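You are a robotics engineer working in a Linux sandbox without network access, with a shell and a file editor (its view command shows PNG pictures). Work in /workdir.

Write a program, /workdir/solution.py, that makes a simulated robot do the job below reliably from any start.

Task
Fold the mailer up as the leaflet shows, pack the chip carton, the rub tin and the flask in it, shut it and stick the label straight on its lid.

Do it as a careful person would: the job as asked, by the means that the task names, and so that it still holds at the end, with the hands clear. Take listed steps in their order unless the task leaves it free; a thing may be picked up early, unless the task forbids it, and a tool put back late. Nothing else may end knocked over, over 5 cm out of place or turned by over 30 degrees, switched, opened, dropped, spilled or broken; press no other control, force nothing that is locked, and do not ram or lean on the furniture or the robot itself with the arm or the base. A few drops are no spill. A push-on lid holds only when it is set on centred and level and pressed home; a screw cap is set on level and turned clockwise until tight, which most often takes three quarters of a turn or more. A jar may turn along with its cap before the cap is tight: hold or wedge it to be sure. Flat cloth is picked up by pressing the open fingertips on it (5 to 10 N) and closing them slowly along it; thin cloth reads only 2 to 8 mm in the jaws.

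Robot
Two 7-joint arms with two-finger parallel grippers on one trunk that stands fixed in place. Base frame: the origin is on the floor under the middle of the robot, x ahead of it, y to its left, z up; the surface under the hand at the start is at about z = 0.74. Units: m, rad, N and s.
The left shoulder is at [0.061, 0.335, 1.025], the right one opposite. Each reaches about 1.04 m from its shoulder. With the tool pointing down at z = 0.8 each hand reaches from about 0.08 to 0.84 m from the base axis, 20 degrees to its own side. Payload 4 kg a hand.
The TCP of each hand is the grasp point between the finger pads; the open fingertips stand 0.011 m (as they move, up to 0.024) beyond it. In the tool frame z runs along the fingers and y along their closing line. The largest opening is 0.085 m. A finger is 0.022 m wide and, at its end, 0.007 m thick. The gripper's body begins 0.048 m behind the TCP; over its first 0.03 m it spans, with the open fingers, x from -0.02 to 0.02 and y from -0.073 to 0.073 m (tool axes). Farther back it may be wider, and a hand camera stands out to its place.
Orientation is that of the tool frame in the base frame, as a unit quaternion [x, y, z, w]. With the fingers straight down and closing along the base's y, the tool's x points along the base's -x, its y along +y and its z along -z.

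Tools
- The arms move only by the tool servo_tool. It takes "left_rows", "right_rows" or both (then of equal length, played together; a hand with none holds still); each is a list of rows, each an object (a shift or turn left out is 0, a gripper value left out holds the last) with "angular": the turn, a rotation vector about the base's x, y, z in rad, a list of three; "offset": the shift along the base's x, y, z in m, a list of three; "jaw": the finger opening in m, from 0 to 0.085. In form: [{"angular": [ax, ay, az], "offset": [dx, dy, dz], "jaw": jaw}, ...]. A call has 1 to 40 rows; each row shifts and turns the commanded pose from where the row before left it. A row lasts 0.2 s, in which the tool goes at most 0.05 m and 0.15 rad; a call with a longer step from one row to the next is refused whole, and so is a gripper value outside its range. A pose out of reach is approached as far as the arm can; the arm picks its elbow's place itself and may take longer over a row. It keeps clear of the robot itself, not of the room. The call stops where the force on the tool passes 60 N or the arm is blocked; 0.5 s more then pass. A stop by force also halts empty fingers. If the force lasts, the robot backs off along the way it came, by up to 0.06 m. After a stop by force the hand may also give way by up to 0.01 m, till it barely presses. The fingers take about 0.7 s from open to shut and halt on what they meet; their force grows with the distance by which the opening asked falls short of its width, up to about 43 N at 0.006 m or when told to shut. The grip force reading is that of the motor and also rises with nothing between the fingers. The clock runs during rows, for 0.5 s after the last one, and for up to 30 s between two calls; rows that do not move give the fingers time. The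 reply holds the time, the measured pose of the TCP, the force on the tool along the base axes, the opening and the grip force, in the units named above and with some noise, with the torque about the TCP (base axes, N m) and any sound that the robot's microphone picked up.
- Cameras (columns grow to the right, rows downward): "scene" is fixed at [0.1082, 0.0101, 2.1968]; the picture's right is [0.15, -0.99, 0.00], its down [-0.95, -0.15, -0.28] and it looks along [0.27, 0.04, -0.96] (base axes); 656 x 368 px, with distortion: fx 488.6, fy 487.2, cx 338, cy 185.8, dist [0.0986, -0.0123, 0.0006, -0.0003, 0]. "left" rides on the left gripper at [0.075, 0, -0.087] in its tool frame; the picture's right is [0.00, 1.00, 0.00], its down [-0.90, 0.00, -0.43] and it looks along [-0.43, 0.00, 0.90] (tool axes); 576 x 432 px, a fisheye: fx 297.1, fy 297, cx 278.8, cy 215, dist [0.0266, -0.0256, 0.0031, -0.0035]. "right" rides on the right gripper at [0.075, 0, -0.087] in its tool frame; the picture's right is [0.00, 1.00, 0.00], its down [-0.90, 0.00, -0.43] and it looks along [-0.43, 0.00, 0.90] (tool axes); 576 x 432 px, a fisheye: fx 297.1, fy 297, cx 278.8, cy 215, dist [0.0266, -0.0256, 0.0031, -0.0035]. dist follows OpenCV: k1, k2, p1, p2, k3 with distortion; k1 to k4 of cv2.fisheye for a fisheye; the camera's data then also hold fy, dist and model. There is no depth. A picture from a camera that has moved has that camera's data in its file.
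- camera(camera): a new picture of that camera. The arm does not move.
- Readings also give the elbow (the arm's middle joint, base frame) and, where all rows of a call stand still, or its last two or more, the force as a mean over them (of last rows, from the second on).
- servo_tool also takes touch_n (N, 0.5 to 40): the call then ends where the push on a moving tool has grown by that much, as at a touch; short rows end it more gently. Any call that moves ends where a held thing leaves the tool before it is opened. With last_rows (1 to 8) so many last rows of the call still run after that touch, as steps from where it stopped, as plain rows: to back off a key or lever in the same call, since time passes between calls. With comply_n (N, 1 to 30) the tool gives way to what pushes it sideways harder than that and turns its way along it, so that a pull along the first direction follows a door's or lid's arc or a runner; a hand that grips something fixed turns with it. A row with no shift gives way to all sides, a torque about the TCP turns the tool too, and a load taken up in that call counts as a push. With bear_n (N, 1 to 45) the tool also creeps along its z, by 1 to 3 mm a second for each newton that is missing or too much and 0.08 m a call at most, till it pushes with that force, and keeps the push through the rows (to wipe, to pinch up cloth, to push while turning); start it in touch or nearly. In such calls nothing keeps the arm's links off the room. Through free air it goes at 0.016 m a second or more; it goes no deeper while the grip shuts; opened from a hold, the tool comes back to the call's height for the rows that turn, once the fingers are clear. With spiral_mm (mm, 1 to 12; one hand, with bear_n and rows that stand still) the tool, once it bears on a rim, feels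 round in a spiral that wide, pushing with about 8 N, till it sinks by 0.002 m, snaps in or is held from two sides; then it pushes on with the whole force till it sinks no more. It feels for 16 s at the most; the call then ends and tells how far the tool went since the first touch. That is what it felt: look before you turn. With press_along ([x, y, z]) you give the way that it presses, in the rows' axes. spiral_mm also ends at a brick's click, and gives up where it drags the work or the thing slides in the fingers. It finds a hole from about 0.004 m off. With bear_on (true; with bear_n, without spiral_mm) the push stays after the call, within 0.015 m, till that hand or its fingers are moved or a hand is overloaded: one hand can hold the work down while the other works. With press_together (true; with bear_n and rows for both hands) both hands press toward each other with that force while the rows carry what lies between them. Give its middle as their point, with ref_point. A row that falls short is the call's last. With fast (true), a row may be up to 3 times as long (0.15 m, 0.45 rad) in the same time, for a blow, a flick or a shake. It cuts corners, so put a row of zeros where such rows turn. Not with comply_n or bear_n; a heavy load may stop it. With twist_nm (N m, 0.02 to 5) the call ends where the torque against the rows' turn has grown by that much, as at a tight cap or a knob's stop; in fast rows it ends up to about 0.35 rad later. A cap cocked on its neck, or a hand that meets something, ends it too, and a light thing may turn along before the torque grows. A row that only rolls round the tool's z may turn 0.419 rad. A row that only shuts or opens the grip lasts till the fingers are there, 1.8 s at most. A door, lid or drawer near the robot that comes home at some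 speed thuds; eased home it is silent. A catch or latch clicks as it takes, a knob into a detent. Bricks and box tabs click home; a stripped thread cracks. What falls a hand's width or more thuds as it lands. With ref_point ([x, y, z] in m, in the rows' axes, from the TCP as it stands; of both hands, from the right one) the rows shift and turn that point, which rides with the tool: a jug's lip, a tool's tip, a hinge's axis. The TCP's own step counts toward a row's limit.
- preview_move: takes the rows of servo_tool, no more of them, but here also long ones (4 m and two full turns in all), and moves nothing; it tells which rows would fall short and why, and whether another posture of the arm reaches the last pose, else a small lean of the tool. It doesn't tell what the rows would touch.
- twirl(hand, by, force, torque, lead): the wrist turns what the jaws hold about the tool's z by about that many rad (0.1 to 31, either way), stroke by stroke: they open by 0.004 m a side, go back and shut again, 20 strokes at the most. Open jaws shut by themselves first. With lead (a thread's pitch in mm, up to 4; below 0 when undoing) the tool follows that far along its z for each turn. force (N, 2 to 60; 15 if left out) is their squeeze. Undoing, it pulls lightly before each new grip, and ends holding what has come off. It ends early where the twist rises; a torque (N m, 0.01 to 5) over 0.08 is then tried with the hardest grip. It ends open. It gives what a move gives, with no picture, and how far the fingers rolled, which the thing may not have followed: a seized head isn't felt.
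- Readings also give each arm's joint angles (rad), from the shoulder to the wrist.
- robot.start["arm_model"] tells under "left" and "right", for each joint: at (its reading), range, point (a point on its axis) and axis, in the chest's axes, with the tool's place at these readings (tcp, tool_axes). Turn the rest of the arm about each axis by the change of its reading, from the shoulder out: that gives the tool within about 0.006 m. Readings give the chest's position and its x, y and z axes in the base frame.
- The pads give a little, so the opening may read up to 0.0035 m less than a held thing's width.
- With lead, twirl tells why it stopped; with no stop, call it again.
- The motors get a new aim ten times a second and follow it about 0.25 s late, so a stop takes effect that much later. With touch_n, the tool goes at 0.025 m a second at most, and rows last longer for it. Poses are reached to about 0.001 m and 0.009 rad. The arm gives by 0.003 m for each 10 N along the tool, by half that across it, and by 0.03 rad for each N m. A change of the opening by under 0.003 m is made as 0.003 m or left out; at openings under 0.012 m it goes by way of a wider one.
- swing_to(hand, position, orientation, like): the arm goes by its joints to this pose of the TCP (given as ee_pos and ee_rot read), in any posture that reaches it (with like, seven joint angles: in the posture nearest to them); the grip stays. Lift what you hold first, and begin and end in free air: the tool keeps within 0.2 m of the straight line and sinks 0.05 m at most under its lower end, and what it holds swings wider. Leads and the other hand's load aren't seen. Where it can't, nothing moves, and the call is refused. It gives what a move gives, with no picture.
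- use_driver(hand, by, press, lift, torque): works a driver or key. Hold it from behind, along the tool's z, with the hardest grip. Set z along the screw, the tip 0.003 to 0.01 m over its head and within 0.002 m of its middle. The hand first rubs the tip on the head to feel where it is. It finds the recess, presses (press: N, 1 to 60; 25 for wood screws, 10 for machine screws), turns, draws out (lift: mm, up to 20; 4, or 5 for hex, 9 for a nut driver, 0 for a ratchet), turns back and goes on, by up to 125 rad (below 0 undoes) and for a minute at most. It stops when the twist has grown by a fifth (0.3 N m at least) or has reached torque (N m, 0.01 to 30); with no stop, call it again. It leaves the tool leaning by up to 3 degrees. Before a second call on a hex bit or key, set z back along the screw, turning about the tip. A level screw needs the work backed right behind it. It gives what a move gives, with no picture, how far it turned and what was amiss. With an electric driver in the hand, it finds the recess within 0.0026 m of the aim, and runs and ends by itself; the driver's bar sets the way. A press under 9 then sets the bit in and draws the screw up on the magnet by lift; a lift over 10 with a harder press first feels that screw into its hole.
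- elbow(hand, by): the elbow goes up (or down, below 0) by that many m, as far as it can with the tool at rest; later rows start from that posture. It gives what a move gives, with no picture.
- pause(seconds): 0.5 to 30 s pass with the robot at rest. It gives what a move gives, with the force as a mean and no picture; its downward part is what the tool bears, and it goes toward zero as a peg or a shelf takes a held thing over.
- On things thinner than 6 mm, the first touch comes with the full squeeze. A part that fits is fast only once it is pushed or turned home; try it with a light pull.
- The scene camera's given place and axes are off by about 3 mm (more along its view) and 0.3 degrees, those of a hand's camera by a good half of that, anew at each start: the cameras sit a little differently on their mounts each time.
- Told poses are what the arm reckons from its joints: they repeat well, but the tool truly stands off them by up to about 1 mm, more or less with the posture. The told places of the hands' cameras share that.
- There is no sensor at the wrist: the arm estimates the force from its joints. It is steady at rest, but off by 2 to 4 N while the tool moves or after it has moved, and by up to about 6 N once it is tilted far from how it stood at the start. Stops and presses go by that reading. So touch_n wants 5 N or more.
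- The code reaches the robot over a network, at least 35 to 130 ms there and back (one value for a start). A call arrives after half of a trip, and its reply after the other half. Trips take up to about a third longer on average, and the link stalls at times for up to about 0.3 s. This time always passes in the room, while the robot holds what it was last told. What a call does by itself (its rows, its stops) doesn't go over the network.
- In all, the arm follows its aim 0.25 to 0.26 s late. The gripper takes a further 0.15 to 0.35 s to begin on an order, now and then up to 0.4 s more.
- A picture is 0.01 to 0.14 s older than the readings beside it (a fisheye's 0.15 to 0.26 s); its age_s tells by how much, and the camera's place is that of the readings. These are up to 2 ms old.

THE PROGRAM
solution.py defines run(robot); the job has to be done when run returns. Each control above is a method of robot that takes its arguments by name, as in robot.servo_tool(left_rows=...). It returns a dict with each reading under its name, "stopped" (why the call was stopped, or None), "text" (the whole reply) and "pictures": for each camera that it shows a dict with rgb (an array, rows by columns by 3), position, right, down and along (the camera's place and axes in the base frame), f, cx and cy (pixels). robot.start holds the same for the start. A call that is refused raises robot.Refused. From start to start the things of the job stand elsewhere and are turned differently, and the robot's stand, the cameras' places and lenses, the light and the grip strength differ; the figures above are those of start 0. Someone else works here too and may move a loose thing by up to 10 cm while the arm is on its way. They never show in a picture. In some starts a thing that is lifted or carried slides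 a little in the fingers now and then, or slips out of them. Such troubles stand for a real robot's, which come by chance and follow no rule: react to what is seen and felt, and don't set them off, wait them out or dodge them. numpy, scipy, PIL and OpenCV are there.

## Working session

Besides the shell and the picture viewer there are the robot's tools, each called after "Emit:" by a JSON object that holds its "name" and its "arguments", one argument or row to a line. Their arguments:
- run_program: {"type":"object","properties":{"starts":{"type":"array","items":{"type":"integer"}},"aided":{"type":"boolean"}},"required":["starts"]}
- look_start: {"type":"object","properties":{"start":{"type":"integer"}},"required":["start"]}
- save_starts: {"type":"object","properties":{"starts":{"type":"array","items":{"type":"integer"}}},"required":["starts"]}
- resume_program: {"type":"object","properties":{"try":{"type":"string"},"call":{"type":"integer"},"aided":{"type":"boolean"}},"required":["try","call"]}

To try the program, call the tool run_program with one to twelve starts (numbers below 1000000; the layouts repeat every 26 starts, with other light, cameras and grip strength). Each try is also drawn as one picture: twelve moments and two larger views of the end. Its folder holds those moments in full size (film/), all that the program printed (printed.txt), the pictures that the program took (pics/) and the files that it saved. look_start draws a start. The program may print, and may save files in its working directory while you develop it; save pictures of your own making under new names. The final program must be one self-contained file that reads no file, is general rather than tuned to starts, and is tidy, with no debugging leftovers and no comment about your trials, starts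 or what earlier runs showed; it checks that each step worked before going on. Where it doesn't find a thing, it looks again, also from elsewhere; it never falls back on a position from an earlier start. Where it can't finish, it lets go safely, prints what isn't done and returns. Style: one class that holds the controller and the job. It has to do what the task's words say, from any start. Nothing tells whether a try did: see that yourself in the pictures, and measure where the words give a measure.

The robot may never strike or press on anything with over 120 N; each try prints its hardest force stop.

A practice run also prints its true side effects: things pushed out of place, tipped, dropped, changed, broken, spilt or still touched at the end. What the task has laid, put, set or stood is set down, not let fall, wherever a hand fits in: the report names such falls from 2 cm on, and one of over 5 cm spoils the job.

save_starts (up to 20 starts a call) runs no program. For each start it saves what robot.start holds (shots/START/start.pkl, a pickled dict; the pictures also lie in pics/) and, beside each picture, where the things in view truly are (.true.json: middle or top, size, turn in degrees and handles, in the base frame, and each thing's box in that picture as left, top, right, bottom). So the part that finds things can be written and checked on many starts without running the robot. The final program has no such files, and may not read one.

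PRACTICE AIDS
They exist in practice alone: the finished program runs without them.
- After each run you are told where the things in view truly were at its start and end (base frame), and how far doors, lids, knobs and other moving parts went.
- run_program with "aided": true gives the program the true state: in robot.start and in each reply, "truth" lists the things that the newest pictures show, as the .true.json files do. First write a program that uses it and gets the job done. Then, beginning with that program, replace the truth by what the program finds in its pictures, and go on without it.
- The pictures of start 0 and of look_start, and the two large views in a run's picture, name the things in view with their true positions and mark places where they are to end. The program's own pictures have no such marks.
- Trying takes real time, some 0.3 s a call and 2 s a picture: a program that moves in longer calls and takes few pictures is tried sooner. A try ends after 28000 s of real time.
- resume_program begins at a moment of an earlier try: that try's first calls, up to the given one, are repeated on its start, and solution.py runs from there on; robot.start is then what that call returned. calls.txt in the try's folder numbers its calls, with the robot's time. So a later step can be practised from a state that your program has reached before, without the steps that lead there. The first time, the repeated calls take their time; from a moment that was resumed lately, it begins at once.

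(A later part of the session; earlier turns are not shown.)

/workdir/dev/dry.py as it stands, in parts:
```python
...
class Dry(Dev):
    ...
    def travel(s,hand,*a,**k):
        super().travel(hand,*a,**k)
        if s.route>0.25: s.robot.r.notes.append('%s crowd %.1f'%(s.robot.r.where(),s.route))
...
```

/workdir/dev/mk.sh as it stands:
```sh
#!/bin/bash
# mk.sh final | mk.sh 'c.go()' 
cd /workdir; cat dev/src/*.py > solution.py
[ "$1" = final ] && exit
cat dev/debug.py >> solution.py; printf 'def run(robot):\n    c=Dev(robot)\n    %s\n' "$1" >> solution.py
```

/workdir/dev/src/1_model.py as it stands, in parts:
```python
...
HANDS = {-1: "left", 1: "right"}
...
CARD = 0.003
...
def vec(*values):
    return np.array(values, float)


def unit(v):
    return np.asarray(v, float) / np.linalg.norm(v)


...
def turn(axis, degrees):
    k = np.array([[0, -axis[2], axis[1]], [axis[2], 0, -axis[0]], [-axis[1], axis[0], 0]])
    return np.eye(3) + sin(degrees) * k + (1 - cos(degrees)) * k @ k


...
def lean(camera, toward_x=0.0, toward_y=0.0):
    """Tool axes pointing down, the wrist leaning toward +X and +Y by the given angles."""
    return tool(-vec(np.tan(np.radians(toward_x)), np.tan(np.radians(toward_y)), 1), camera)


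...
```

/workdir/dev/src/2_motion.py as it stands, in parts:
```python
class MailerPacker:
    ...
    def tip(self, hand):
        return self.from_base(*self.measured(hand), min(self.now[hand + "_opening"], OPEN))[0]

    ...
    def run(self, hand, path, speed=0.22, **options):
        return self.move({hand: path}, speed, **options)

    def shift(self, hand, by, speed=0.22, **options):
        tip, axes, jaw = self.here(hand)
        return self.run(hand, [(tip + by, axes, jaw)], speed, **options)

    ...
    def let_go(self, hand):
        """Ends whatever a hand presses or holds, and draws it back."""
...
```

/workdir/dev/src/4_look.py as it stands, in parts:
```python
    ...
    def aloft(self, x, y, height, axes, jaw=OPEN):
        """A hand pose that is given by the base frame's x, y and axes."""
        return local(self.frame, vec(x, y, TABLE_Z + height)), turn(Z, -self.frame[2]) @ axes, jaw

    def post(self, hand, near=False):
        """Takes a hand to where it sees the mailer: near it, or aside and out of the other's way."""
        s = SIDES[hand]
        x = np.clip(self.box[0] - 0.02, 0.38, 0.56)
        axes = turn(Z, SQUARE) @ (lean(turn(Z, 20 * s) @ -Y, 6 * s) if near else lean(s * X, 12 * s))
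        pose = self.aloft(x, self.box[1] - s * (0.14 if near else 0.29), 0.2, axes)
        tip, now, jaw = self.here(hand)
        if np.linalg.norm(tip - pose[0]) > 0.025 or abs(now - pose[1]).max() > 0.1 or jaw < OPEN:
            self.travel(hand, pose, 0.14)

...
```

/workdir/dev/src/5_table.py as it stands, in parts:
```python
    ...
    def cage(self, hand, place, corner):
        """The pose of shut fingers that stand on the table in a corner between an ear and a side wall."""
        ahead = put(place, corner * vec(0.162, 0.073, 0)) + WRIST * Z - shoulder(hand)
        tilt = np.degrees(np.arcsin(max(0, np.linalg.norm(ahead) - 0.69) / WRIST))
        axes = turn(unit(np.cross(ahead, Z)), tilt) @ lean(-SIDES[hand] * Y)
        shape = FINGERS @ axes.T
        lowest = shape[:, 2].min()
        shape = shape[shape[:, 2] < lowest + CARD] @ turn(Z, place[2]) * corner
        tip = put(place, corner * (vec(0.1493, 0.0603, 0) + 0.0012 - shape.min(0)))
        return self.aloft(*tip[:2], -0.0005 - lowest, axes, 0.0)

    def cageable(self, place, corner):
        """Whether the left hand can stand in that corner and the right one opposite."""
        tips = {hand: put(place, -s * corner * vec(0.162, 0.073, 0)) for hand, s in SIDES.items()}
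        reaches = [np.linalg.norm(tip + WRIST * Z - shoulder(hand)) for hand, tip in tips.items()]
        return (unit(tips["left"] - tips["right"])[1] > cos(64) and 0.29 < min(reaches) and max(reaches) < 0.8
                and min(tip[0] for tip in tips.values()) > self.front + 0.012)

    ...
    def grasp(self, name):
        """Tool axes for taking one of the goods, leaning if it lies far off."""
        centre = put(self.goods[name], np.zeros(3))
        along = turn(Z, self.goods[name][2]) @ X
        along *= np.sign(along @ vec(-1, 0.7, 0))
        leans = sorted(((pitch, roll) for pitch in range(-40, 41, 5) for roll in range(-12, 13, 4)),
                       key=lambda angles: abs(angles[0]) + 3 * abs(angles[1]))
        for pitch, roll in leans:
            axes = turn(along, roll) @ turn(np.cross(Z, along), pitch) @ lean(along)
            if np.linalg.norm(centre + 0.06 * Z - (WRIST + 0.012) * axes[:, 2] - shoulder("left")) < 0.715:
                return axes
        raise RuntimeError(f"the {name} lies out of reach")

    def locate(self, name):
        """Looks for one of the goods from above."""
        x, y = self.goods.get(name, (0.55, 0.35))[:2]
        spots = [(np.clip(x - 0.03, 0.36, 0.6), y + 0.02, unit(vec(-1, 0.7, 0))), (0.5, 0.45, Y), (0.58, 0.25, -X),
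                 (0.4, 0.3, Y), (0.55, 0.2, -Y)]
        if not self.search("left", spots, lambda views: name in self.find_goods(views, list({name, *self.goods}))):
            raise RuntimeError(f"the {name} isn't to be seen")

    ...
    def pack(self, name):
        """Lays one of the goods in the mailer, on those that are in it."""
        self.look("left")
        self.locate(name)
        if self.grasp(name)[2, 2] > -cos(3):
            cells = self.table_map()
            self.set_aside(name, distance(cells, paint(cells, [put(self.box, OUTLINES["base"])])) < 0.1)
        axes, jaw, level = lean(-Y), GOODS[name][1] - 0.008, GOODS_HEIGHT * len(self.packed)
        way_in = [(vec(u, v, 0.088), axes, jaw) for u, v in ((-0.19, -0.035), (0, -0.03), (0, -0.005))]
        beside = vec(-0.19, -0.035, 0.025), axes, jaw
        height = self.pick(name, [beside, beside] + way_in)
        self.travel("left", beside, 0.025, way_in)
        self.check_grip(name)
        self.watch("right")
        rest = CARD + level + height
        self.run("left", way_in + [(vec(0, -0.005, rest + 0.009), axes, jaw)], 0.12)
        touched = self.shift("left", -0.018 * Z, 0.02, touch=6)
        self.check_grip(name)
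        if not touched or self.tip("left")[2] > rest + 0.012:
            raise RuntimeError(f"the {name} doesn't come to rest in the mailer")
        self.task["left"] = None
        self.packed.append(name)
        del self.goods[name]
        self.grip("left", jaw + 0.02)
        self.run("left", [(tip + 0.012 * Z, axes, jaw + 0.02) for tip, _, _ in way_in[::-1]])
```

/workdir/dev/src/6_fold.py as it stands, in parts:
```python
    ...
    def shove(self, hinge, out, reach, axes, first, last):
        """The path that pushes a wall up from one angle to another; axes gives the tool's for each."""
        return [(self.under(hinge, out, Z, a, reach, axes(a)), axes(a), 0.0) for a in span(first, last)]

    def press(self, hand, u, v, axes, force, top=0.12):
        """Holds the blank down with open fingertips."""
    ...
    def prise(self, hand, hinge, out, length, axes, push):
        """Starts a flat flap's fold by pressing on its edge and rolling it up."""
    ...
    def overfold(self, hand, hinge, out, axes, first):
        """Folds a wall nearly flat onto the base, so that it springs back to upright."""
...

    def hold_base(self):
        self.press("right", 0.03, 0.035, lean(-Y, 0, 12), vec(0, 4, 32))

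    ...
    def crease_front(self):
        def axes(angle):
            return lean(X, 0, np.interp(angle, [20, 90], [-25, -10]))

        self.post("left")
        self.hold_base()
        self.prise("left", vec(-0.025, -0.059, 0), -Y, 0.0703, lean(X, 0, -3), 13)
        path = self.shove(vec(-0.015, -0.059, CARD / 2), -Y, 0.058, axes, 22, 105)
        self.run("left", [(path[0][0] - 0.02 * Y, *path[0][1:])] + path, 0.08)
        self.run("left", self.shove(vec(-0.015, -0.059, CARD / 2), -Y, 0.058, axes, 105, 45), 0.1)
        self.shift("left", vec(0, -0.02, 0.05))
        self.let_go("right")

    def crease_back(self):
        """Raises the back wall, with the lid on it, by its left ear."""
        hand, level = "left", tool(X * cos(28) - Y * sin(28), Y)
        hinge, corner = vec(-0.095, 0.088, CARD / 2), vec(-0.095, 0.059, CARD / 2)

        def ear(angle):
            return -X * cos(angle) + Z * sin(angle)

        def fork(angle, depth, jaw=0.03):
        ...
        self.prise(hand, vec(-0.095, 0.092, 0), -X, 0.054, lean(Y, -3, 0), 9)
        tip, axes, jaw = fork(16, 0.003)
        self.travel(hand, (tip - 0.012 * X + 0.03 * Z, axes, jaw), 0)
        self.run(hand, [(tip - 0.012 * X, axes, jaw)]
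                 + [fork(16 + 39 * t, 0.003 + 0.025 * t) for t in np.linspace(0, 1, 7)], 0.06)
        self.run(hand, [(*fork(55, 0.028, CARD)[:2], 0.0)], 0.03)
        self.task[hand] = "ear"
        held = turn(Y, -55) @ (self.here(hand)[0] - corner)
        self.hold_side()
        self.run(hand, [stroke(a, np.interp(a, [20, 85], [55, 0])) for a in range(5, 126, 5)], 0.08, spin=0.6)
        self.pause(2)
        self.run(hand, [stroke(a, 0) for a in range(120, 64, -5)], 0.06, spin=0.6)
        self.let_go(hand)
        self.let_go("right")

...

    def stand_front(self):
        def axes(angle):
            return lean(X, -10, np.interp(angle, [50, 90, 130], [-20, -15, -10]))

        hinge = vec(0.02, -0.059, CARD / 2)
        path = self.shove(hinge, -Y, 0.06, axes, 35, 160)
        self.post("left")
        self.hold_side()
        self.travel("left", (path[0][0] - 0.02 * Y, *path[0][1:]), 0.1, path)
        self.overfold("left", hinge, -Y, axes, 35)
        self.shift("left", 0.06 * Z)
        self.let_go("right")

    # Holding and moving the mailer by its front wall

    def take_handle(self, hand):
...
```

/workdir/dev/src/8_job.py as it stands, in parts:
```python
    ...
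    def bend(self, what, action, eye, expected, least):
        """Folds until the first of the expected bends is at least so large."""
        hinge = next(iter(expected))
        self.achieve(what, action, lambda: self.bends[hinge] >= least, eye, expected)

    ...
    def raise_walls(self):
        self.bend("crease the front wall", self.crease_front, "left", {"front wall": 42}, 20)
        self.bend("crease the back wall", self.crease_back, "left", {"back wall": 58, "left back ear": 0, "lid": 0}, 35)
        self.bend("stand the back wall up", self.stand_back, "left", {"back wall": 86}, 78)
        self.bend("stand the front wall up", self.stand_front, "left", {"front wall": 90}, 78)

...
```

```bash
cd /workdir; export OMP_NUM_THREADS=1; grep swing_to /tmp/log.txt | cut -c1-60 | paste - - -; (timeout 560 python dev/dry.py 0 9 $(seq 0 12) > /tmp/d1.txt 2>&1 & timeout 560 python dev/dry.py 0 9 $(seq 13 25) > /tmp/d2.txt 2>&1; wait); cat /tmp/d1.txt /tmp/d2.txt | cut -c1-400
```

```text
1 5s unwind<survey*swing_to r(500,-400,310) F(0,0,0)  	2 10s unwind<survey*swing_to l(500,420,310) F(0,0,0)  	9 39s travel<travel*swing_to l(420,360,300) F(0,0,0) !! hear
22 85s travel<travel*swing_to r(388,-30,300) F(0,0,0) !! hea	183 567s travel<travel*swing_to l(-390,-60,300) F(0,0,0) !! 	197 610s travel<travel*swing_to l(-390,-60,300) F(0,0,0) !! 
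200 626s travel<travel*swing_to l(-390,-60,300) F(0,0,0) !! 	214 667s travel<travel*swing_to l(-390,-60,300) F(0,0,0) !! 	217 683s travel<travel*swing_to l(-390,-60,300) F(0,0,0) !! 
252 768s travel<travel*swing_to l(-260,-110,300) F(0,0,0) !!	259 790s travel<travel*swing_to r(460,-110,300) F(0,0,0) !! 	269 820s travel<travel*swing_to r(460,-110,300) F(0,0,0) !! 
283 867s travel<travel*swing_to l(-260,-110,300) F(0,0,0) !!		
0 892s cpu14 slides 1 aside 0 swings 12 
1 915s cpu17 slides 1 aside 0 swings 14 
Trying to slide the blank square: the blank lies out of the hands' reach
Trying to slide the blank square: the blank lies out of the hands' reach
Trying to slide the blank square: the blank lies out of the hands' reach
Trying to slide the blank square: the blank lies out of the hands' reach
Trying to slide the blank square: the blank lies out of the hands' reach
Trying to slide the blank square: the blank lies out of the hands' reach
Stopped: couldn't slide the blank square. Not done: lay the blank out, raise the front and back walls, close the left side, close the right side, pack the goods, shut the lid.
2 69s cpu1 slides 7 aside 0 swings 3 
3 935s cpu20 slides 1 aside 1 swings 18 
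4 831s cpu12 slides 1 aside 0 swings 10 pick<pack l j7+0.37; pick<pack l j7+0.34; pick<pack l j7+0.33; pack<act l j7+0.34; pick<pack l j7+0.40; pick<pack l j7+0.35; pack<act l j7+0.37
Trying to slide the blank square: the blank lies out of the hands' reach
Trying to slide the blank square: the blank lies out of the hands' reach
Trying to slide the blank square: the blank lies out of the hands' reach
Trying to slide the blank square: the blank lies out of the hands' reach
Trying to slide the blank square: the blank lies out of the hands' reach
Trying to slide the blank square: the blank lies out of the hands' reach
Stopped: couldn't slide the blank square. Not done: lay the blank out, raise the front and back walls, close the left side, close the right side, pack the goods, shut the lid.
5 111s cpu4 slides 7 aside 1 swings 5 
6 871s cpu13 slides 1 aside 0 swings 13 
7 956s cpu16 slides 1 aside 2 swings 14 pick<pack l j7+0.30; pick<pack l j7+0.27; pick<pack l j7+0.24; pick<pack l j7+0.26; pack<act l j7+0.26
8 918s cpu12 slides 1 aside 1 swings 14 
9 932s cpu16 slides 1 aside 1 swings 18 
10 886s cpu17 slides 1 aside 0 swings 16 pick<pack l j7+0.24; pick<pack l j7+0.18; pick<pack l j7+0.13; pick<pack l j7+0.16; pack<act l j7+0.18
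11 944s cpu12 slides 1 aside 2 swings 15 
Trying to slide the blank square: the blank lies out of the hands' reach
Trying to slide the blank square: the blank lies out of the hands' reach
Trying to slide the blank square: the blank lies out of the hands' reach
Trying to slide the blank square: the blank lies out of the hands' reach
Trying to slide the blank square: the blank lies out of the hands' reach
Trying to slide the blank square: the blank lies out of the hands' reach
Stopped: couldn't slide the blank square. Not done: lay the blank out, raise the front and back walls, close the left side, close the right side, pack the goods, shut the lid.
12 155s cpu4 slides 7 aside 3 swings 4 
Trying to slide the blank square: the blank lies out of the hands' reach
Trying to slide the blank square: the blank lies out of the hands' reach
Trying to slide the blank square: the blank lies out of the hands' reach
Trying to slide the blank square: the blank lies out of the hands' reach
Trying to slide the blank square: the blank lies out of the hands' reach
Trying to slide the blank square: the blank lies out of the hands' reach
Stopped: couldn't slide the blank square. Not done: lay the blank out, raise the front and back walls, close the left side, close the right side, pack the goods, shut the lid.
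13 132s cpu3 slides 7 aside 2 swings 4 
14 941s cpu18 slides 1 aside 2 swings 17 crease_front<act l j4+0.06; stand_front<act l j4+0.03; overfold<stand_front l j4+0.01
Trying to slide the blank square: the blank lies out of the hands' reach
Trying to slide the blank square: the blank lies out of the hands' reach
Trying to slide the blank square: the blank lies out of the hands' reach
Trying to slide the blank square: the blank lies out of the hands' reach
Trying to slide the blank square: the blank lies out of the hands' reach
Trying to slide the blank square: the blank lies out of the hands' reach
Stopped: couldn't slide the blank square. Not done: lay the blank out, raise the front and back walls, close the left side, close the right side, pack the goods, shut the lid.
15 108s cpu4 slides 7 aside 1 swings 5 
16 985s cpu15 slides 1 aside 2 swings 17 
17 893s cpu15 slides 1 aside 0 swings 13 
18 911s cpu17 slides 1 aside 1 swings 15 pick<pack l j7+0.30; pick<pack l j7+0.28; pick<pack l j7+0.27; pack<act l j7+0.28
Trying to slide the blank square: the blank lies out of the hands' reach
Trying to slide the blank square: the blank lies out of the hands' reach
Trying to slide the blank square: the blank lies out of the hands' reach
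Trying to slide the blank square: the blank lies out of the hands' reach
Trying to slide the blank square: the blank lies out of the hands' reach
Trying to slide the blank square: the blank lies out of the hands' reach
Stopped: couldn't slide the blank square. Not done: lay the blank out, raise the front and back walls, close the left side, close the right side, pack the goods, shut the lid.
19 142s cpu5 slides 7 aside 2 swings 5 
20 912s cpu22 slides 2 aside 1 swings 16 crease_front<act l j4+0.18; crease_front<act l j4+0.04; crease_front<act l j4+0.03; stand_front<act l j4+0.12; overfold<stand_front l j4+0.09
21 901s cpu14 slides 1 aside 1 swings 16 pick<pack l j7+0.09; pick<pack l j7+0.06; pick<pack l j7+0.05; pack<act l j7+0.06
22 936s cpu16 slides 1 aside 1 swings 15 
Trying to slide the blank square: the blank lies out of the hands' reach
Trying to slide the blank square: the blank lies out of the hands' reach
Trying to slide the blank square: the blank lies out of the hands' reach
Trying to slide the blank square: the blank lies out of the hands' reach
Trying to slide the blank square: the blank lies out of the hands' reach
Trying to slide the blank square: the blank lies out of the hands' reach
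Stopped: couldn't slide the blank square. Not done: lay the blank out, raise the front and back walls, close the left side, close the right side, pack the goods, shut the lid.
23 134s cpu4 slides 7 aside 2 swings 4 
24 931s cpu17 slides 1 aside 1 swings 16 pick<pack l j7+0.29; pick<pack l j7+0.27; pick<pack l j7+0.24; pick<pack l j7+0.26; pack<act l j7+0.26
25 935s cpu12 slides 1 aside 2 swings 13 
```

```bash
cd /workdir; cat > dev/ed.py <<'E'
import glob
def sub(old,new,count=1):
    hits=[f for f in glob.glob('/workdir/dev/src/*.py')+['/workdir/dev/debug.py'] if old in open(f).read()]
    assert len(hits)==1,(len(hits),old[:70]); s=open(hits[0]).read(); assert count==0 or s.count(old)==count,(s.count(old),old[:70])
    open(hits[0],'w').write(s.replace(old,new))
def between(first,last,new):
    """replaces from first up to (not including) last"""
    hits=[f for f in glob.glob('/workdir/dev/src/*.py')+['/workdir/dev/debug.py'] if first in open(f).read()]
    assert len(hits)==1,(len(hits),first); s=open(hits[0]).read(); a=s.index(first); b=len(s) if last is None else s.index(last,a+1)
    open(hits[0],'w').write(s[:a]+new+s[b:])
E
cd dev; python - <<'E'
from ed import *
sub("return self.aloft(*tip[:2], -0.0005 - lowest, axes, 0.0)","return self.aloft(*tip[:2], np.interp(tip[0] - self.front, [0, 0.03], [0.0003, -0.0005]) - lowest, axes, 0.0)")
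sub("> self.front + 0.012)","> self.front - 0.025)")
sub("along *= np.sign(along @ vec(-1, 0.7, 0))","along *= np.sign(along @ vec(0.36, 1, 0))")
sub("unit(vec(-1, 0.7, 0))), (0.5","unit(vec(-1, 1.5, 0))), (0.5")
sub("lean(turn(Z, 20 * s) @ -Y, 6 * s)","lean(turn(Z, 35 * s) @ -Y, 6 * s)")
sub("beside = vec(-0.19, -0.035, 0.025), axes, jaw","beside = vec(-0.19, -0.035, 0.025), turn(Z, -25) @ axes, jaw")
sub("way_in = [(vec(u, v, 0.088), axes, jaw) for u, v in ((-0.19, -0.035), (0, -0.03), (0, -0.005))]","""way_in = [(vec(u, v, 0.088), turn(Z, roll) @ axes, jaw)
                  for u, v, roll in ((-0.19, -0.035, -25), (-0.1, -0.035, 0), (0, -0.03, 0), (0, -0.005, 0))]""")
sub("[(tip + 0.012 * Z, axes, jaw + 0.02) for tip, _, _ in way_in[::-1]]","[(tip + 0.012 * Z, rolled, jaw + 0.02) for tip, rolled, _ in way_in[::-1]]")
between("    def hold_base(self):","    def crease_back",'''    def hold_base(self, s):
        self.press(HANDS[s], s * 0.03, 0.035, lean(-Y, 0, 12), vec(0, 4, 32))

    def hold_side(self, s):
        self.press(HANDS[s], s * 0.195, 0.0, lean(s * X, s * 10), vec(0, -3, 34), top=0.06)

    def front_side(self):
        """The side whose hand has room to work between the mailer and the robot."""
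        return 1 if self.box[1] > 0.05 else -1

    def crease_front(self):
        def axes(angle):
            return lean(-s * X, 0, np.interp(angle, [20, 90], [-25, -10]))

        s = self.front_side()
        hand, hinge = HANDS[s], vec(s * 0.015, -0.059, CARD / 2)
        self.post(hand)
        self.hold_base(-s)
        self.prise(hand, vec(s * 0.025, -0.059, 0), -Y, 0.0703, lean(-s * X, 0, -3), 13)
        path = self.shove(hinge, -Y, 0.058, axes, 22, 105)
        self.run(hand, [(path[0][0] - 0.02 * Y, *path[0][1:])] + path, 0.08)
        self.run(hand, self.shove(hinge, -Y, 0.058, axes, 105, 45), 0.1)
        self.shift(hand, vec(0, -0.02, 0.05))
        self.let_go(HANDS[-s])

''')
between("    def stand_front(self):","    # Holding and moving",'''    def stand_front(self):
        def axes(angle):
            return lean(-s * X, s * 10, np.interp(angle, [50, 90, 130], [-20, -15, -10]))

        s = self.front_side()
        hand, hinge = HANDS[s], vec(-s * 0.02, -0.059, CARD / 2)
        path = self.shove(hinge, -Y, 0.06, axes, 35, 160)
        self.post(hand)
        self.hold_side(-s)
        self.travel(hand, (path[0][0] - 0.02 * Y, *path[0][1:]), 0.1, path)
        self.overfold(hand, hinge, -Y, axes, 35)
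        self.shift(hand, 0.06 * Z)
        self.let_go(HANDS[-s])

''')
sub("self.hold_base()","self.hold_base(1)"); sub("self.hold_side()","self.hold_side(1)",2)
sub('''self.bend("crease the front wall", self.crease_front, "left", {"front wall": 42}, 20)''','''eye = HANDS[self.front_side()]
        self.bend("crease the front wall", self.crease_front, eye, {"front wall": 42}, 20)''')
sub('self.stand_front, "left",','self.stand_front, eye,')
E
cd ..; dev/mk.sh 'c.go(0,1)'; cat > dev/dryall.sh <<'E'
export OMP_NUM_THREADS=1; cd /workdir
(timeout 560 python dev/dry.py $1 $2 $(seq 0 12) > /tmp/d1.txt 2>&1 & timeout 560 python dev/dry.py $1 $2 $(seq 13 25) > /tmp/d2.txt 2>&1; wait); cat /tmp/d1.txt /tmp/d2.txt | uniq | cut -c1-260
E
bash dev/dryall.sh 0 9
```

```text
0 767s cpu16 slides 1 aside 0 swings 11 pack<act l j7+0.41; pack<act l j7+0.36; pack<act l j7+0.35
1 802s cpu16 slides 1 aside 0 swings 12 pack<act l j7+0.42; pack<act l j7+0.35; pack<act l j7+0.34
2 801s cpu15 slides 1 aside 0 swings 12 
3 873s cpu16 slides 1 aside 1 swings 15 
4 805s cpu16 slides 1 aside 0 swings 14 pick<pack l j7+0.37; pick<pack l j7+0.34; pick<pack l j7+0.33; pack<act l j7+0.34; pick<pack l j7+0.40; pick<pack l j7+0.35; pack<act l j7+0.37
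Trying to slide the blank square: the blank lies out of the hands' reach
Stopped: couldn't slide the blank square. Not done: lay the blank out, raise the front and back walls, close the left side, close the right side, pack the goods, shut the lid.
5 105s cpu4 slides 7 aside 1 swings 5 
6 835s cpu16 slides 1 aside 0 swings 13 
7 857s cpu16 slides 1 aside 2 swings 16 pick<pack l j7+0.30; pick<pack l j7+0.27; pick<pack l j7+0.24; pick<pack l j7+0.26; pack<act l j7+0.26
8 834s cpu17 slides 1 aside 1 swings 16 
9 839s cpu17 slides 1 aside 1 swings 14 
10 786s cpu14 slides 1 aside 0 swings 13 pick<pack l j7+0.24; pick<pack l j7+0.18; pick<pack l j7+0.13; pick<pack l j7+0.16; pack<act l j7+0.18
11 839s cpu16 slides 1 aside 2 swings 15 
Trying to slide the blank square: the blank lies out of the hands' reach
Stopped: couldn't slide the blank square. Not done: lay the blank out, raise the front and back walls, close the left side, close the right side, pack the goods, shut the lid.
12 155s cpu5 slides 7 aside 3 swings 5 
13 868s cpu16 slides 1 aside 2 swings 13 
14 862s cpu18 slides 1 aside 2 swings 18 pack<act l j7+0.17; pack<act l j7+0.12; pack<act l j7+0.10; pack<act l j7+0.18
Trying to slide the blank square: the blank lies out of the hands' reach
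Stopped: couldn't slide the blank square. Not done: lay the blank out, raise the front and back walls, close the left side, close the right side, pack the goods, shut the lid.
15 87s cpu3 slides 7 aside 1 swings 3 
16 908s cpu15 slides 1 aside 2 swings 15 
17 843s cpu16 slides 1 aside 0 swings 14 pack<act l j7+0.48; pack<act l j7+0.43; pack<act l j7+0.42
18 866s cpu16 slides 1 aside 1 swings 15 pick<pack l j7+0.30; pick<pack l j7+0.28; pick<pack l j7+0.27; pack<act l j7+0.28
Trying to slide the blank square: the blank lies out of the hands' reach
Stopped: couldn't slide the blank square. Not done: lay the blank out, raise the front and back walls, close the left side, close the right side, pack the goods, shut the lid.
19 125s cpu4 slides 7 aside 2 swings 5 
20 838s cpu21 slides 2 aside 1 swings 13 
21 821s cpu16 slides 1 aside 1 swings 16 pick<pack l j7+0.09; pick<pack l j7+0.06; pick<pack l j7+0.05; pack<act l j7+0.06
22 811s cpu16 slides 1 aside 1 swings 13 
Trying to slide the blank square: the blank lies out of the hands' reach
Stopped: couldn't slide the blank square. Not done: lay the blank out, raise the front and back walls, close the left side, close the right side, pack the goods, shut the lid.
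23 130s cpu4 slides 7 aside 2 swings 4 
24 851s cpu15 slides 1 aside 1 swings 12 pick<pack l j7+0.29; pick<pack l j7+0.27; pick<pack l j7+0.24; pick<pack l j7+0.26; pack<act l j7+0.26
25 844s cpu18 slides 1 aside 1 swings 15 
```

```bash
cd /workdir; ls; ls dev dev/src; wc -l dev/src/*.py; cat dev/mk.sh; cat dev/src/1_model.py
```

```text
dev
geo.py
pics
runs
shots
solution.py
start0
dev:
L
base0.py
clear.py
core.py
core_old.py
debug.py
dry.py
dryall.sh
ed.py
layouts.py
mk.sh
mont.py
off.py
ops.py
ops_old.py
src
swv.py
t_c.py
t_feat.py
t_goods.py
t_out.py
t_sur.py
tiles.py
util.py

dev/src:
1_model.py
2_motion.py
3_sight.py
4_look.py
5_table.py
6_fold.py
8_job.py
  290 dev/src/1_model.py
  270 dev/src/2_motion.py
  230 dev/src/3_sight.py
   84 dev/src/4_look.py
  210 dev/src/5_table.py
  378 dev/src/6_fold.py
  102 dev/src/8_job.py
 1564 total
#!/bin/bash
# mk.sh final | mk.sh 'c.go()' 
cd /workdir; cat dev/src/*.py > solution.py
[ "$1" = final ] && exit
cat dev/debug.py >> solution.py; printf 'def run(robot):\n    c=Dev(robot)\n    %s\n' "$1" >> solution.py
"""Folds a mailer from its blank, packs three goods in it, shuts it and labels it.

A place is (x, y, yaw) on the table. A hand pose is (fingertip point, tool axes, jaw opening) in
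the frame of the thing being worked on, with heights counted from the table. In the mailer's
frame X runs to the right, Y from the front wall toward the lid and Z up. Angles are in degrees,
and a side is -1 for left and 1 for right.
"""
import re

import cv2
import numpy as np
from scipy.spatial.distance import cdist
from scipy.spatial.transform import Rotation

X, Y, Z = np.eye(3)
HANDS = {-1: "left", 1: "right"}
SIDES = {"left": -1, "right": 1}
JOINT_LIMITS = np.array([3.054, 2.199, 3.054, 2.53, 3.054, 2.042, 3.054])
JOINT_MARGINS = np.array([0.2, 0.1, 0.2, 0.06, 0.3, 0.08, 0.3])
OPEN = 0.085
WRIST = 0.3096  # from the TCP back to the wrist
FINGER = np.array([(x, y, z) for x in (-0.011, 0.011) for y, z in ((0, 0), (0.007, 0), (0.012, -0.005))])
FINGERS = np.vstack([FINGER, FINGER * [1, -1, 1]])

TABLE_Z = 0.74
SQUARE = -90.0  # yaw of a mailer whose front wall faces the robot
CARD = 0.003
LID_HINGE = np.array([0, 0.06, 0.0726])  # once the back wall stands
GOODS = {"chip carton": (0.095, 0.052), "rub tin": (0.091, 0.055), "flask": (0.099, 0.046)}
GOODS_HEIGHT = 0.016
LABEL = (0.092, 0.096)
FEEDER = (0.12, 0.118)
FEEDER_HEIGHT = 0.075
FEEDER_BEHIND_LABEL = 0.035
FEEDER_OUTLINE = np.array([(-0.06, -0.048, 0), (0.06, -0.048, 0), (0.06, 0.094, 0), (-0.06, 0.094, 0)])
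CARRIED = (*GOODS, "label")


def vec(*values):
    return np.array(values, float)


def unit(v):
    return np.asarray(v, float) / np.linalg.norm(v)


def sin(degrees):
    return np.sin(np.radians(degrees))


def cos(degrees):
    return np.cos(np.radians(degrees))


def wrap(degrees):
    return (degrees + 180) % 360 - 180


def span(first, last, step=6):
    return np.linspace(first, last, int(abs(last - first) / step) + 2)


def turn(axis, degrees):
    k = np.array([[0, -axis[2], axis[1]], [axis[2], 0, -axis[0]], [-axis[1], axis[0], 0]])
    return np.eye(3) + sin(degrees) * k + (1 - cos(degrees)) * k @ k


def rotvec(rotation):
    return Rotation.from_matrix(rotation).as_rotvec()


def tool(fingers, camera):
    """Tool axes with the fingers along one direction and the camera toward another."""
    z = unit(fingers)
    x = unit(camera - z * np.dot(camera, z))
    return np.column_stack([x, np.cross(z, x), z])


def lean(camera, toward_x=0.0, toward_y=0.0):
    """Tool axes pointing down, the wrist leaning toward +X and +Y by the given angles."""
    return tool(-vec(np.tan(np.radians(toward_x)), np.tan(np.radians(toward_y)), 1), camera)


def tip_length(jaw):
    """How far the fingertips stand beyond the TCP."""
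    return 0.011 + 0.93 * (np.sqrt(0.0571 ** 2 - (0.0376 - (OPEN - jaw) / 2) ** 2) - 0.043)


def hull(pose):
    """Centres and radii of balls that enclose the gripper, its camera and the wrist."""
    tip, axes, jaw = pose
    end = tip_length(jaw)
    balls = [(0, 0, -0.07, 0.028), (0, 0, -0.11, 0.042), (-0.04, 0, -0.1, 0.024), (0.085, 0, -0.1, 0.024),
             (0, 0, -0.17, 0.048), (0, 0, -0.24, 0.048), (0, 0, -0.31, 0.052)]
    for s in HANDS:
        balls += [(0, s * (jaw / 2 + 0.005), end - back, 0.012) for back in (0.011, 0.029)]
        balls += [(0, s * (0.022 + 0.37 * jaw), -0.04, 0.018), (0, s * (0.036 + 0.2 * jaw), -0.066, 0.021),
                  (0.052, s * 0.024, -0.145, 0.028)]
    balls = np.array(balls)
    return tip + (balls[:, :3] - end * Z) @ axes.T, balls[:, 3]


def shoulder(hand):
    return vec(0.06, -0.33 * SIDES[hand], 1.025)


def posture(hand, position, axes, swivel):
    """Joint angles that reach a TCP pose with the elbow swivelled outward from the top, if any do."""
    s, upper, fore = SIDES[hand], 0.4208, 0.3143
    wrist = position - WRIST * axes[:, 2] - shoulder(hand)
    reach, along = np.linalg.norm(wrist), unit(wrist)
    if not 0.2 < reach < upper + fore - 0.004:
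        return None
    up = unit(Z - along * along[2])
    foot = (upper ** 2 - fore ** 2 + reach ** 2) / (2 * reach)
    elbow = foot * along + np.sqrt(upper ** 2 - foot ** 2) * (cos(swivel) * up + sin(swivel) * s * np.cross(along, up))
    angles, frame = [], np.eye(3)
    for link in (elbow, wrist - elbow, axes[:, 2]):
        x, y, z = frame.T @ unit(link)
        angles += [np.arctan2(y, x), np.arccos(np.clip(z, -1, 1))]
        frame = frame @ Rotation.from_euler("ZY", angles[-2:]).as_matrix()
    x, y, _ = frame.T @ -axes[:, 0]
    return np.r_[angles, np.arctan2(y, x)] * [s, 1, -s, 1, -s, 1, -s]


def put(place, points):
    """Points of a thing at a place, in the base frame."""
    return np.asarray(points) @ turn(Z, place[2]).T + vec(place[0], place[1], TABLE_Z)


def local(place, points):
    """Points of the base frame, as seen from a thing at a place."""
    return (points - vec(place[0], place[1], TABLE_Z)) @ turn(Z, place[2])


def rectangle(size, middle=(0.0, 0.0), height=0.0):
    return np.array([(middle[0] + a * size[0] / 2, middle[1] + b * size[1] / 2, height)
                     for a, b in ((-1, -1), (1, -1), (1, 1), (-1, 1))])


def rim(outline, step, thickness=CARD):
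    """Points round a flat outline: on its underside, on its top and a little farther along it."""
    points, ahead = [], []
    for a, b in zip(outline, np.roll(outline, -1, 0)):
        n = int(np.linalg.norm(b - a) / step) + 1
        points += [a + (b - a) * (i + 0.5) / n for i in range(n)]
        ahead += [0.001 * unit(b - a)] * n
    points = np.array(points)
    return np.array([points, points + thickness * Z, points + ahead])


def filling(outline, step):
    """Points spread over a flat outline."""
    low, high = outline.min(0), outline.max(0)
    grid = [(x, y) for x in np.arange(low[0] + step / 3, high[0], step)
            for y in np.arange(low[1] + step / 3, high[1], step)]
    contour = outline[:, :2].astype(np.float32)
    inside = [(x, y, low[2]) for x, y in grid if cv2.pointPolygonTest(contour, (x, y), False) >= 0]
    return np.array(inside).reshape(-1, 3)


def blank_panels():
    """name: (parent, point on the crease, direction away from it, outline) in the flat blank."""
    def whole(half):
        return np.array([(u, v, 0) for u, v in half] + [(-u, v, 0) for u, v in half[::-1]])

    def part(points, s, t=1):
        return np.array([(s * u, t * v, 0) for u, v in points])

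    def strip(s, inner, outer, inner_half, outer_half):
        return part([(inner, -inner_half), (outer, -outer_half), (outer, outer_half), (inner, inner_half)], s)

    ear = [(0.095, 0.1275), (0.125, 0.125), (0.149, 0.112), (0.149, 0.066), (0.145, 0.062), (0.095, 0.062)]
    wing = [(0.087, 0.132), (0.107, 0.138), (0.127, 0.154), (0.148, 0.181), (0.148, 0.216), (0.087, 0.237)]
    tuck = [(0.0817, 0.2446), (0.0817, 0.29), (0.076, 0.302), (0.064, 0.3085)]
    panels = {"base": (None, None, None, whole([(0.0983, -0.059), (0.0983, 0.059)])),
              "front wall": ("base", -0.059 * Y, -Y, whole([(0.096, -0.059), (0.096, -0.1298)])),
              "back wall": ("base", 0.059 * Y, Y, whole([(0.096, 0.059), (0.096, 0.1301)])),
              "lid": ("back wall", 0.1301 * Y, Y, whole([(0.088, 0.1301), (0.088, 0.2446)])),
              "tuck": ("lid", 0.2446 * Y, Y, whole(tuck))}
    for s, side in HANDS.items():
        out = s * X
        panels[f"{side} front ear"] = "front wall", 0.095 * out, out, part(ear, s, -1)
        panels[f"{side} back ear"] = "back wall", 0.095 * out, out, part(ear, s)
        panels[f"{side} outer wall"] = "base", 0.0983 * out, out, strip(s, 0.0983, 0.1693, 0.0603, 0.0603)
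        panels[f"{side} wall top"] = f"{side} outer wall", 0.1693 * out, out, strip(s, 0.1693, 0.1762, 0.0603, 0.0563)
        panels[f"{side} inner wall"] = f"{side} wall top", 0.1762 * out, out, strip(s, 0.1762, 0.2445, 0.0563, 0.053)
        panels[f"{side} wing"] = "lid", 0.087 * out, out, part(wing, s)
    return panels


PANELS = blank_panels()
OUTLINES = {name: panel[3] for name, panel in PANELS.items()}
RIMS = {name: rim(outline, 0.007) for name, outline in OUTLINES.items()}
FILLINGS = {name: filling(outline, 0.015) for name, outline in OUTLINES.items()}
HINGES = list(PANELS)[1:]


def fold(bends):
    """name: (rotation, shift) that takes each panel from the flat blank to where the bends put it."""
    moves = {"base": (np.eye(3), np.zeros(3))}
    for name in HINGES:
        parent, crease, away, _ = PANELS[name]
        rotation, shift = moves[parent]
        pivot = crease + CARD / 2 * Z
        bend = turn(vec(away[1], -away[0], 0), bends[name])
        moves[name] = rotation @ bend, shift + rotation @ (pivot - bend @ pivot)
    return moves


def folded(points, place, bends):
    """The points given for each panel, in the base frame, as a list by panel."""
    return [put(place, points[name] @ rotation.T + shift) for name, (rotation, shift) in fold(bends).items()]


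def project(view, points):
    """Pixels at which a hand camera's fisheye shows the points."""
    x, y, z = np.moveaxis((points - view["position"]) @ view["axes"], -1, 0)
    radius = np.hypot(x, y) + 1e-12
    angle = np.minimum(np.arctan2(radius, z), 1.4)
    scale = angle * np.polyval(np.r_[view["dist"][::-1], 1], angle ** 2) / radius
    return np.stack([view["f"] * x * scale + view["cx"], view["fy"] * y * scale + view["cy"]], -1)


def silhouette(view, rims):
    """The pixels of a view that panels with these rims cover."""
    mask = np.zeros(view["valid"].shape, np.uint8)
    pixels = np.round(project(view, np.hstack(rims)[:2]) * 8).astype(np.int32)
    for panel in np.split(pixels, np.cumsum([r.shape[1] for r in rims])[:-1], axis=1):
        for face in panel:
            cv2.fillPoly(mask, [np.ascontiguousarray(face)], 1, shift=3)
    return mask > 0


def remount(view, error):
    """The view from a camera that is off its told place by a shift and a turn in its own axes."""
    return dict(view, position=view["position"] + view["axes"] @ error[:3],
                axes=view["axes"] @ Rotation.from_rotvec(error[3:]).as_matrix())


def ramp(values, low, high):
    return np.clip((values - low) / (high - low), 0, 1)


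def tints(rgb):
    """Lightness, redness and yellowness of colours that are relative to the table's."""
    red, green, blue = np.moveaxis(np.log(np.maximum(rgb, 0.01)), -1, 0)
    return rgb[..., 1], red - green, green - blue


def sample(image, pixels):
    flat = pixels.reshape(-1, 2).astype(np.float32)
    padded = np.resize(flat, (len(flat) // 512 + 1, 512, 2))
    values = cv2.remap(image.astype(np.float32), padded, None, cv2.INTER_LINEAR)
    return values.reshape(-1, *image.shape[2:])[:len(flat)].reshape(pixels.shape[:-1] + image.shape[2:])


def grid(low, high, step, height=0.0):
    """Base frame points of a level map; its rows run along x and its columns along y."""
    xs, ys = np.meshgrid(np.arange(low[0], high[0], step), np.arange(low[1], high[1], step), indexing="ij")
    return np.dstack([xs, ys, np.full(xs.shape, TABLE_Z + height)])


def paint(cells, outlines):
    """Which cells of a map lie within any of the outlines."""
    step = cells[1, 0, 0] - cells[0, 0, 0]
    mask = np.zeros(cells.shape[:2], np.uint8)
    for outline in outlines:
        corners = (outline[:, :2] - cells[0, 0, :2])[:, ::-1] / step
        cv2.fillPoly(mask, [np.round(corners * 16).astype(np.int32)], 1, shift=4)
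    return mask > 0


def distance(cells, mask):
    """How far each cell of a map is from the masked ones."""
    return cv2.distanceTransform((~mask).astype(np.uint8), cv2.DIST_L2, 5) * (cells[1, 0, 0] - cells[0, 0, 0])


def match(cells, evidence, outlines, band, yaws):
    """For each cell, the best score and yaw of a shape with evidence in it and none just around it."""
    step = cells[1, 0, 0] - cells[0, 0, 0]
    size = step * np.ceil((max(np.linalg.norm(outline, axis=1).max() for outline in outlines) + band) / step)
    stencil = grid((-size, -size), (size + step / 2, size + step / 2), step)
    scores = []
    for yaw in yaws:
        inside = paint(stencil, [put((0, 0, yaw), outline) for outline in outlines])
        around = (distance(stencil, inside) <= band) & ~inside
        kernel = inside / inside.sum() - 0.6 * around / around.sum()
        scores.append(cv2.filter2D(evidence.astype(np.float32), -1, kernel, borderType=cv2.BORDER_CONSTANT))
    return np.max(scores, 0), np.asarray(yaws)[np.argmax(scores, 0)]
```

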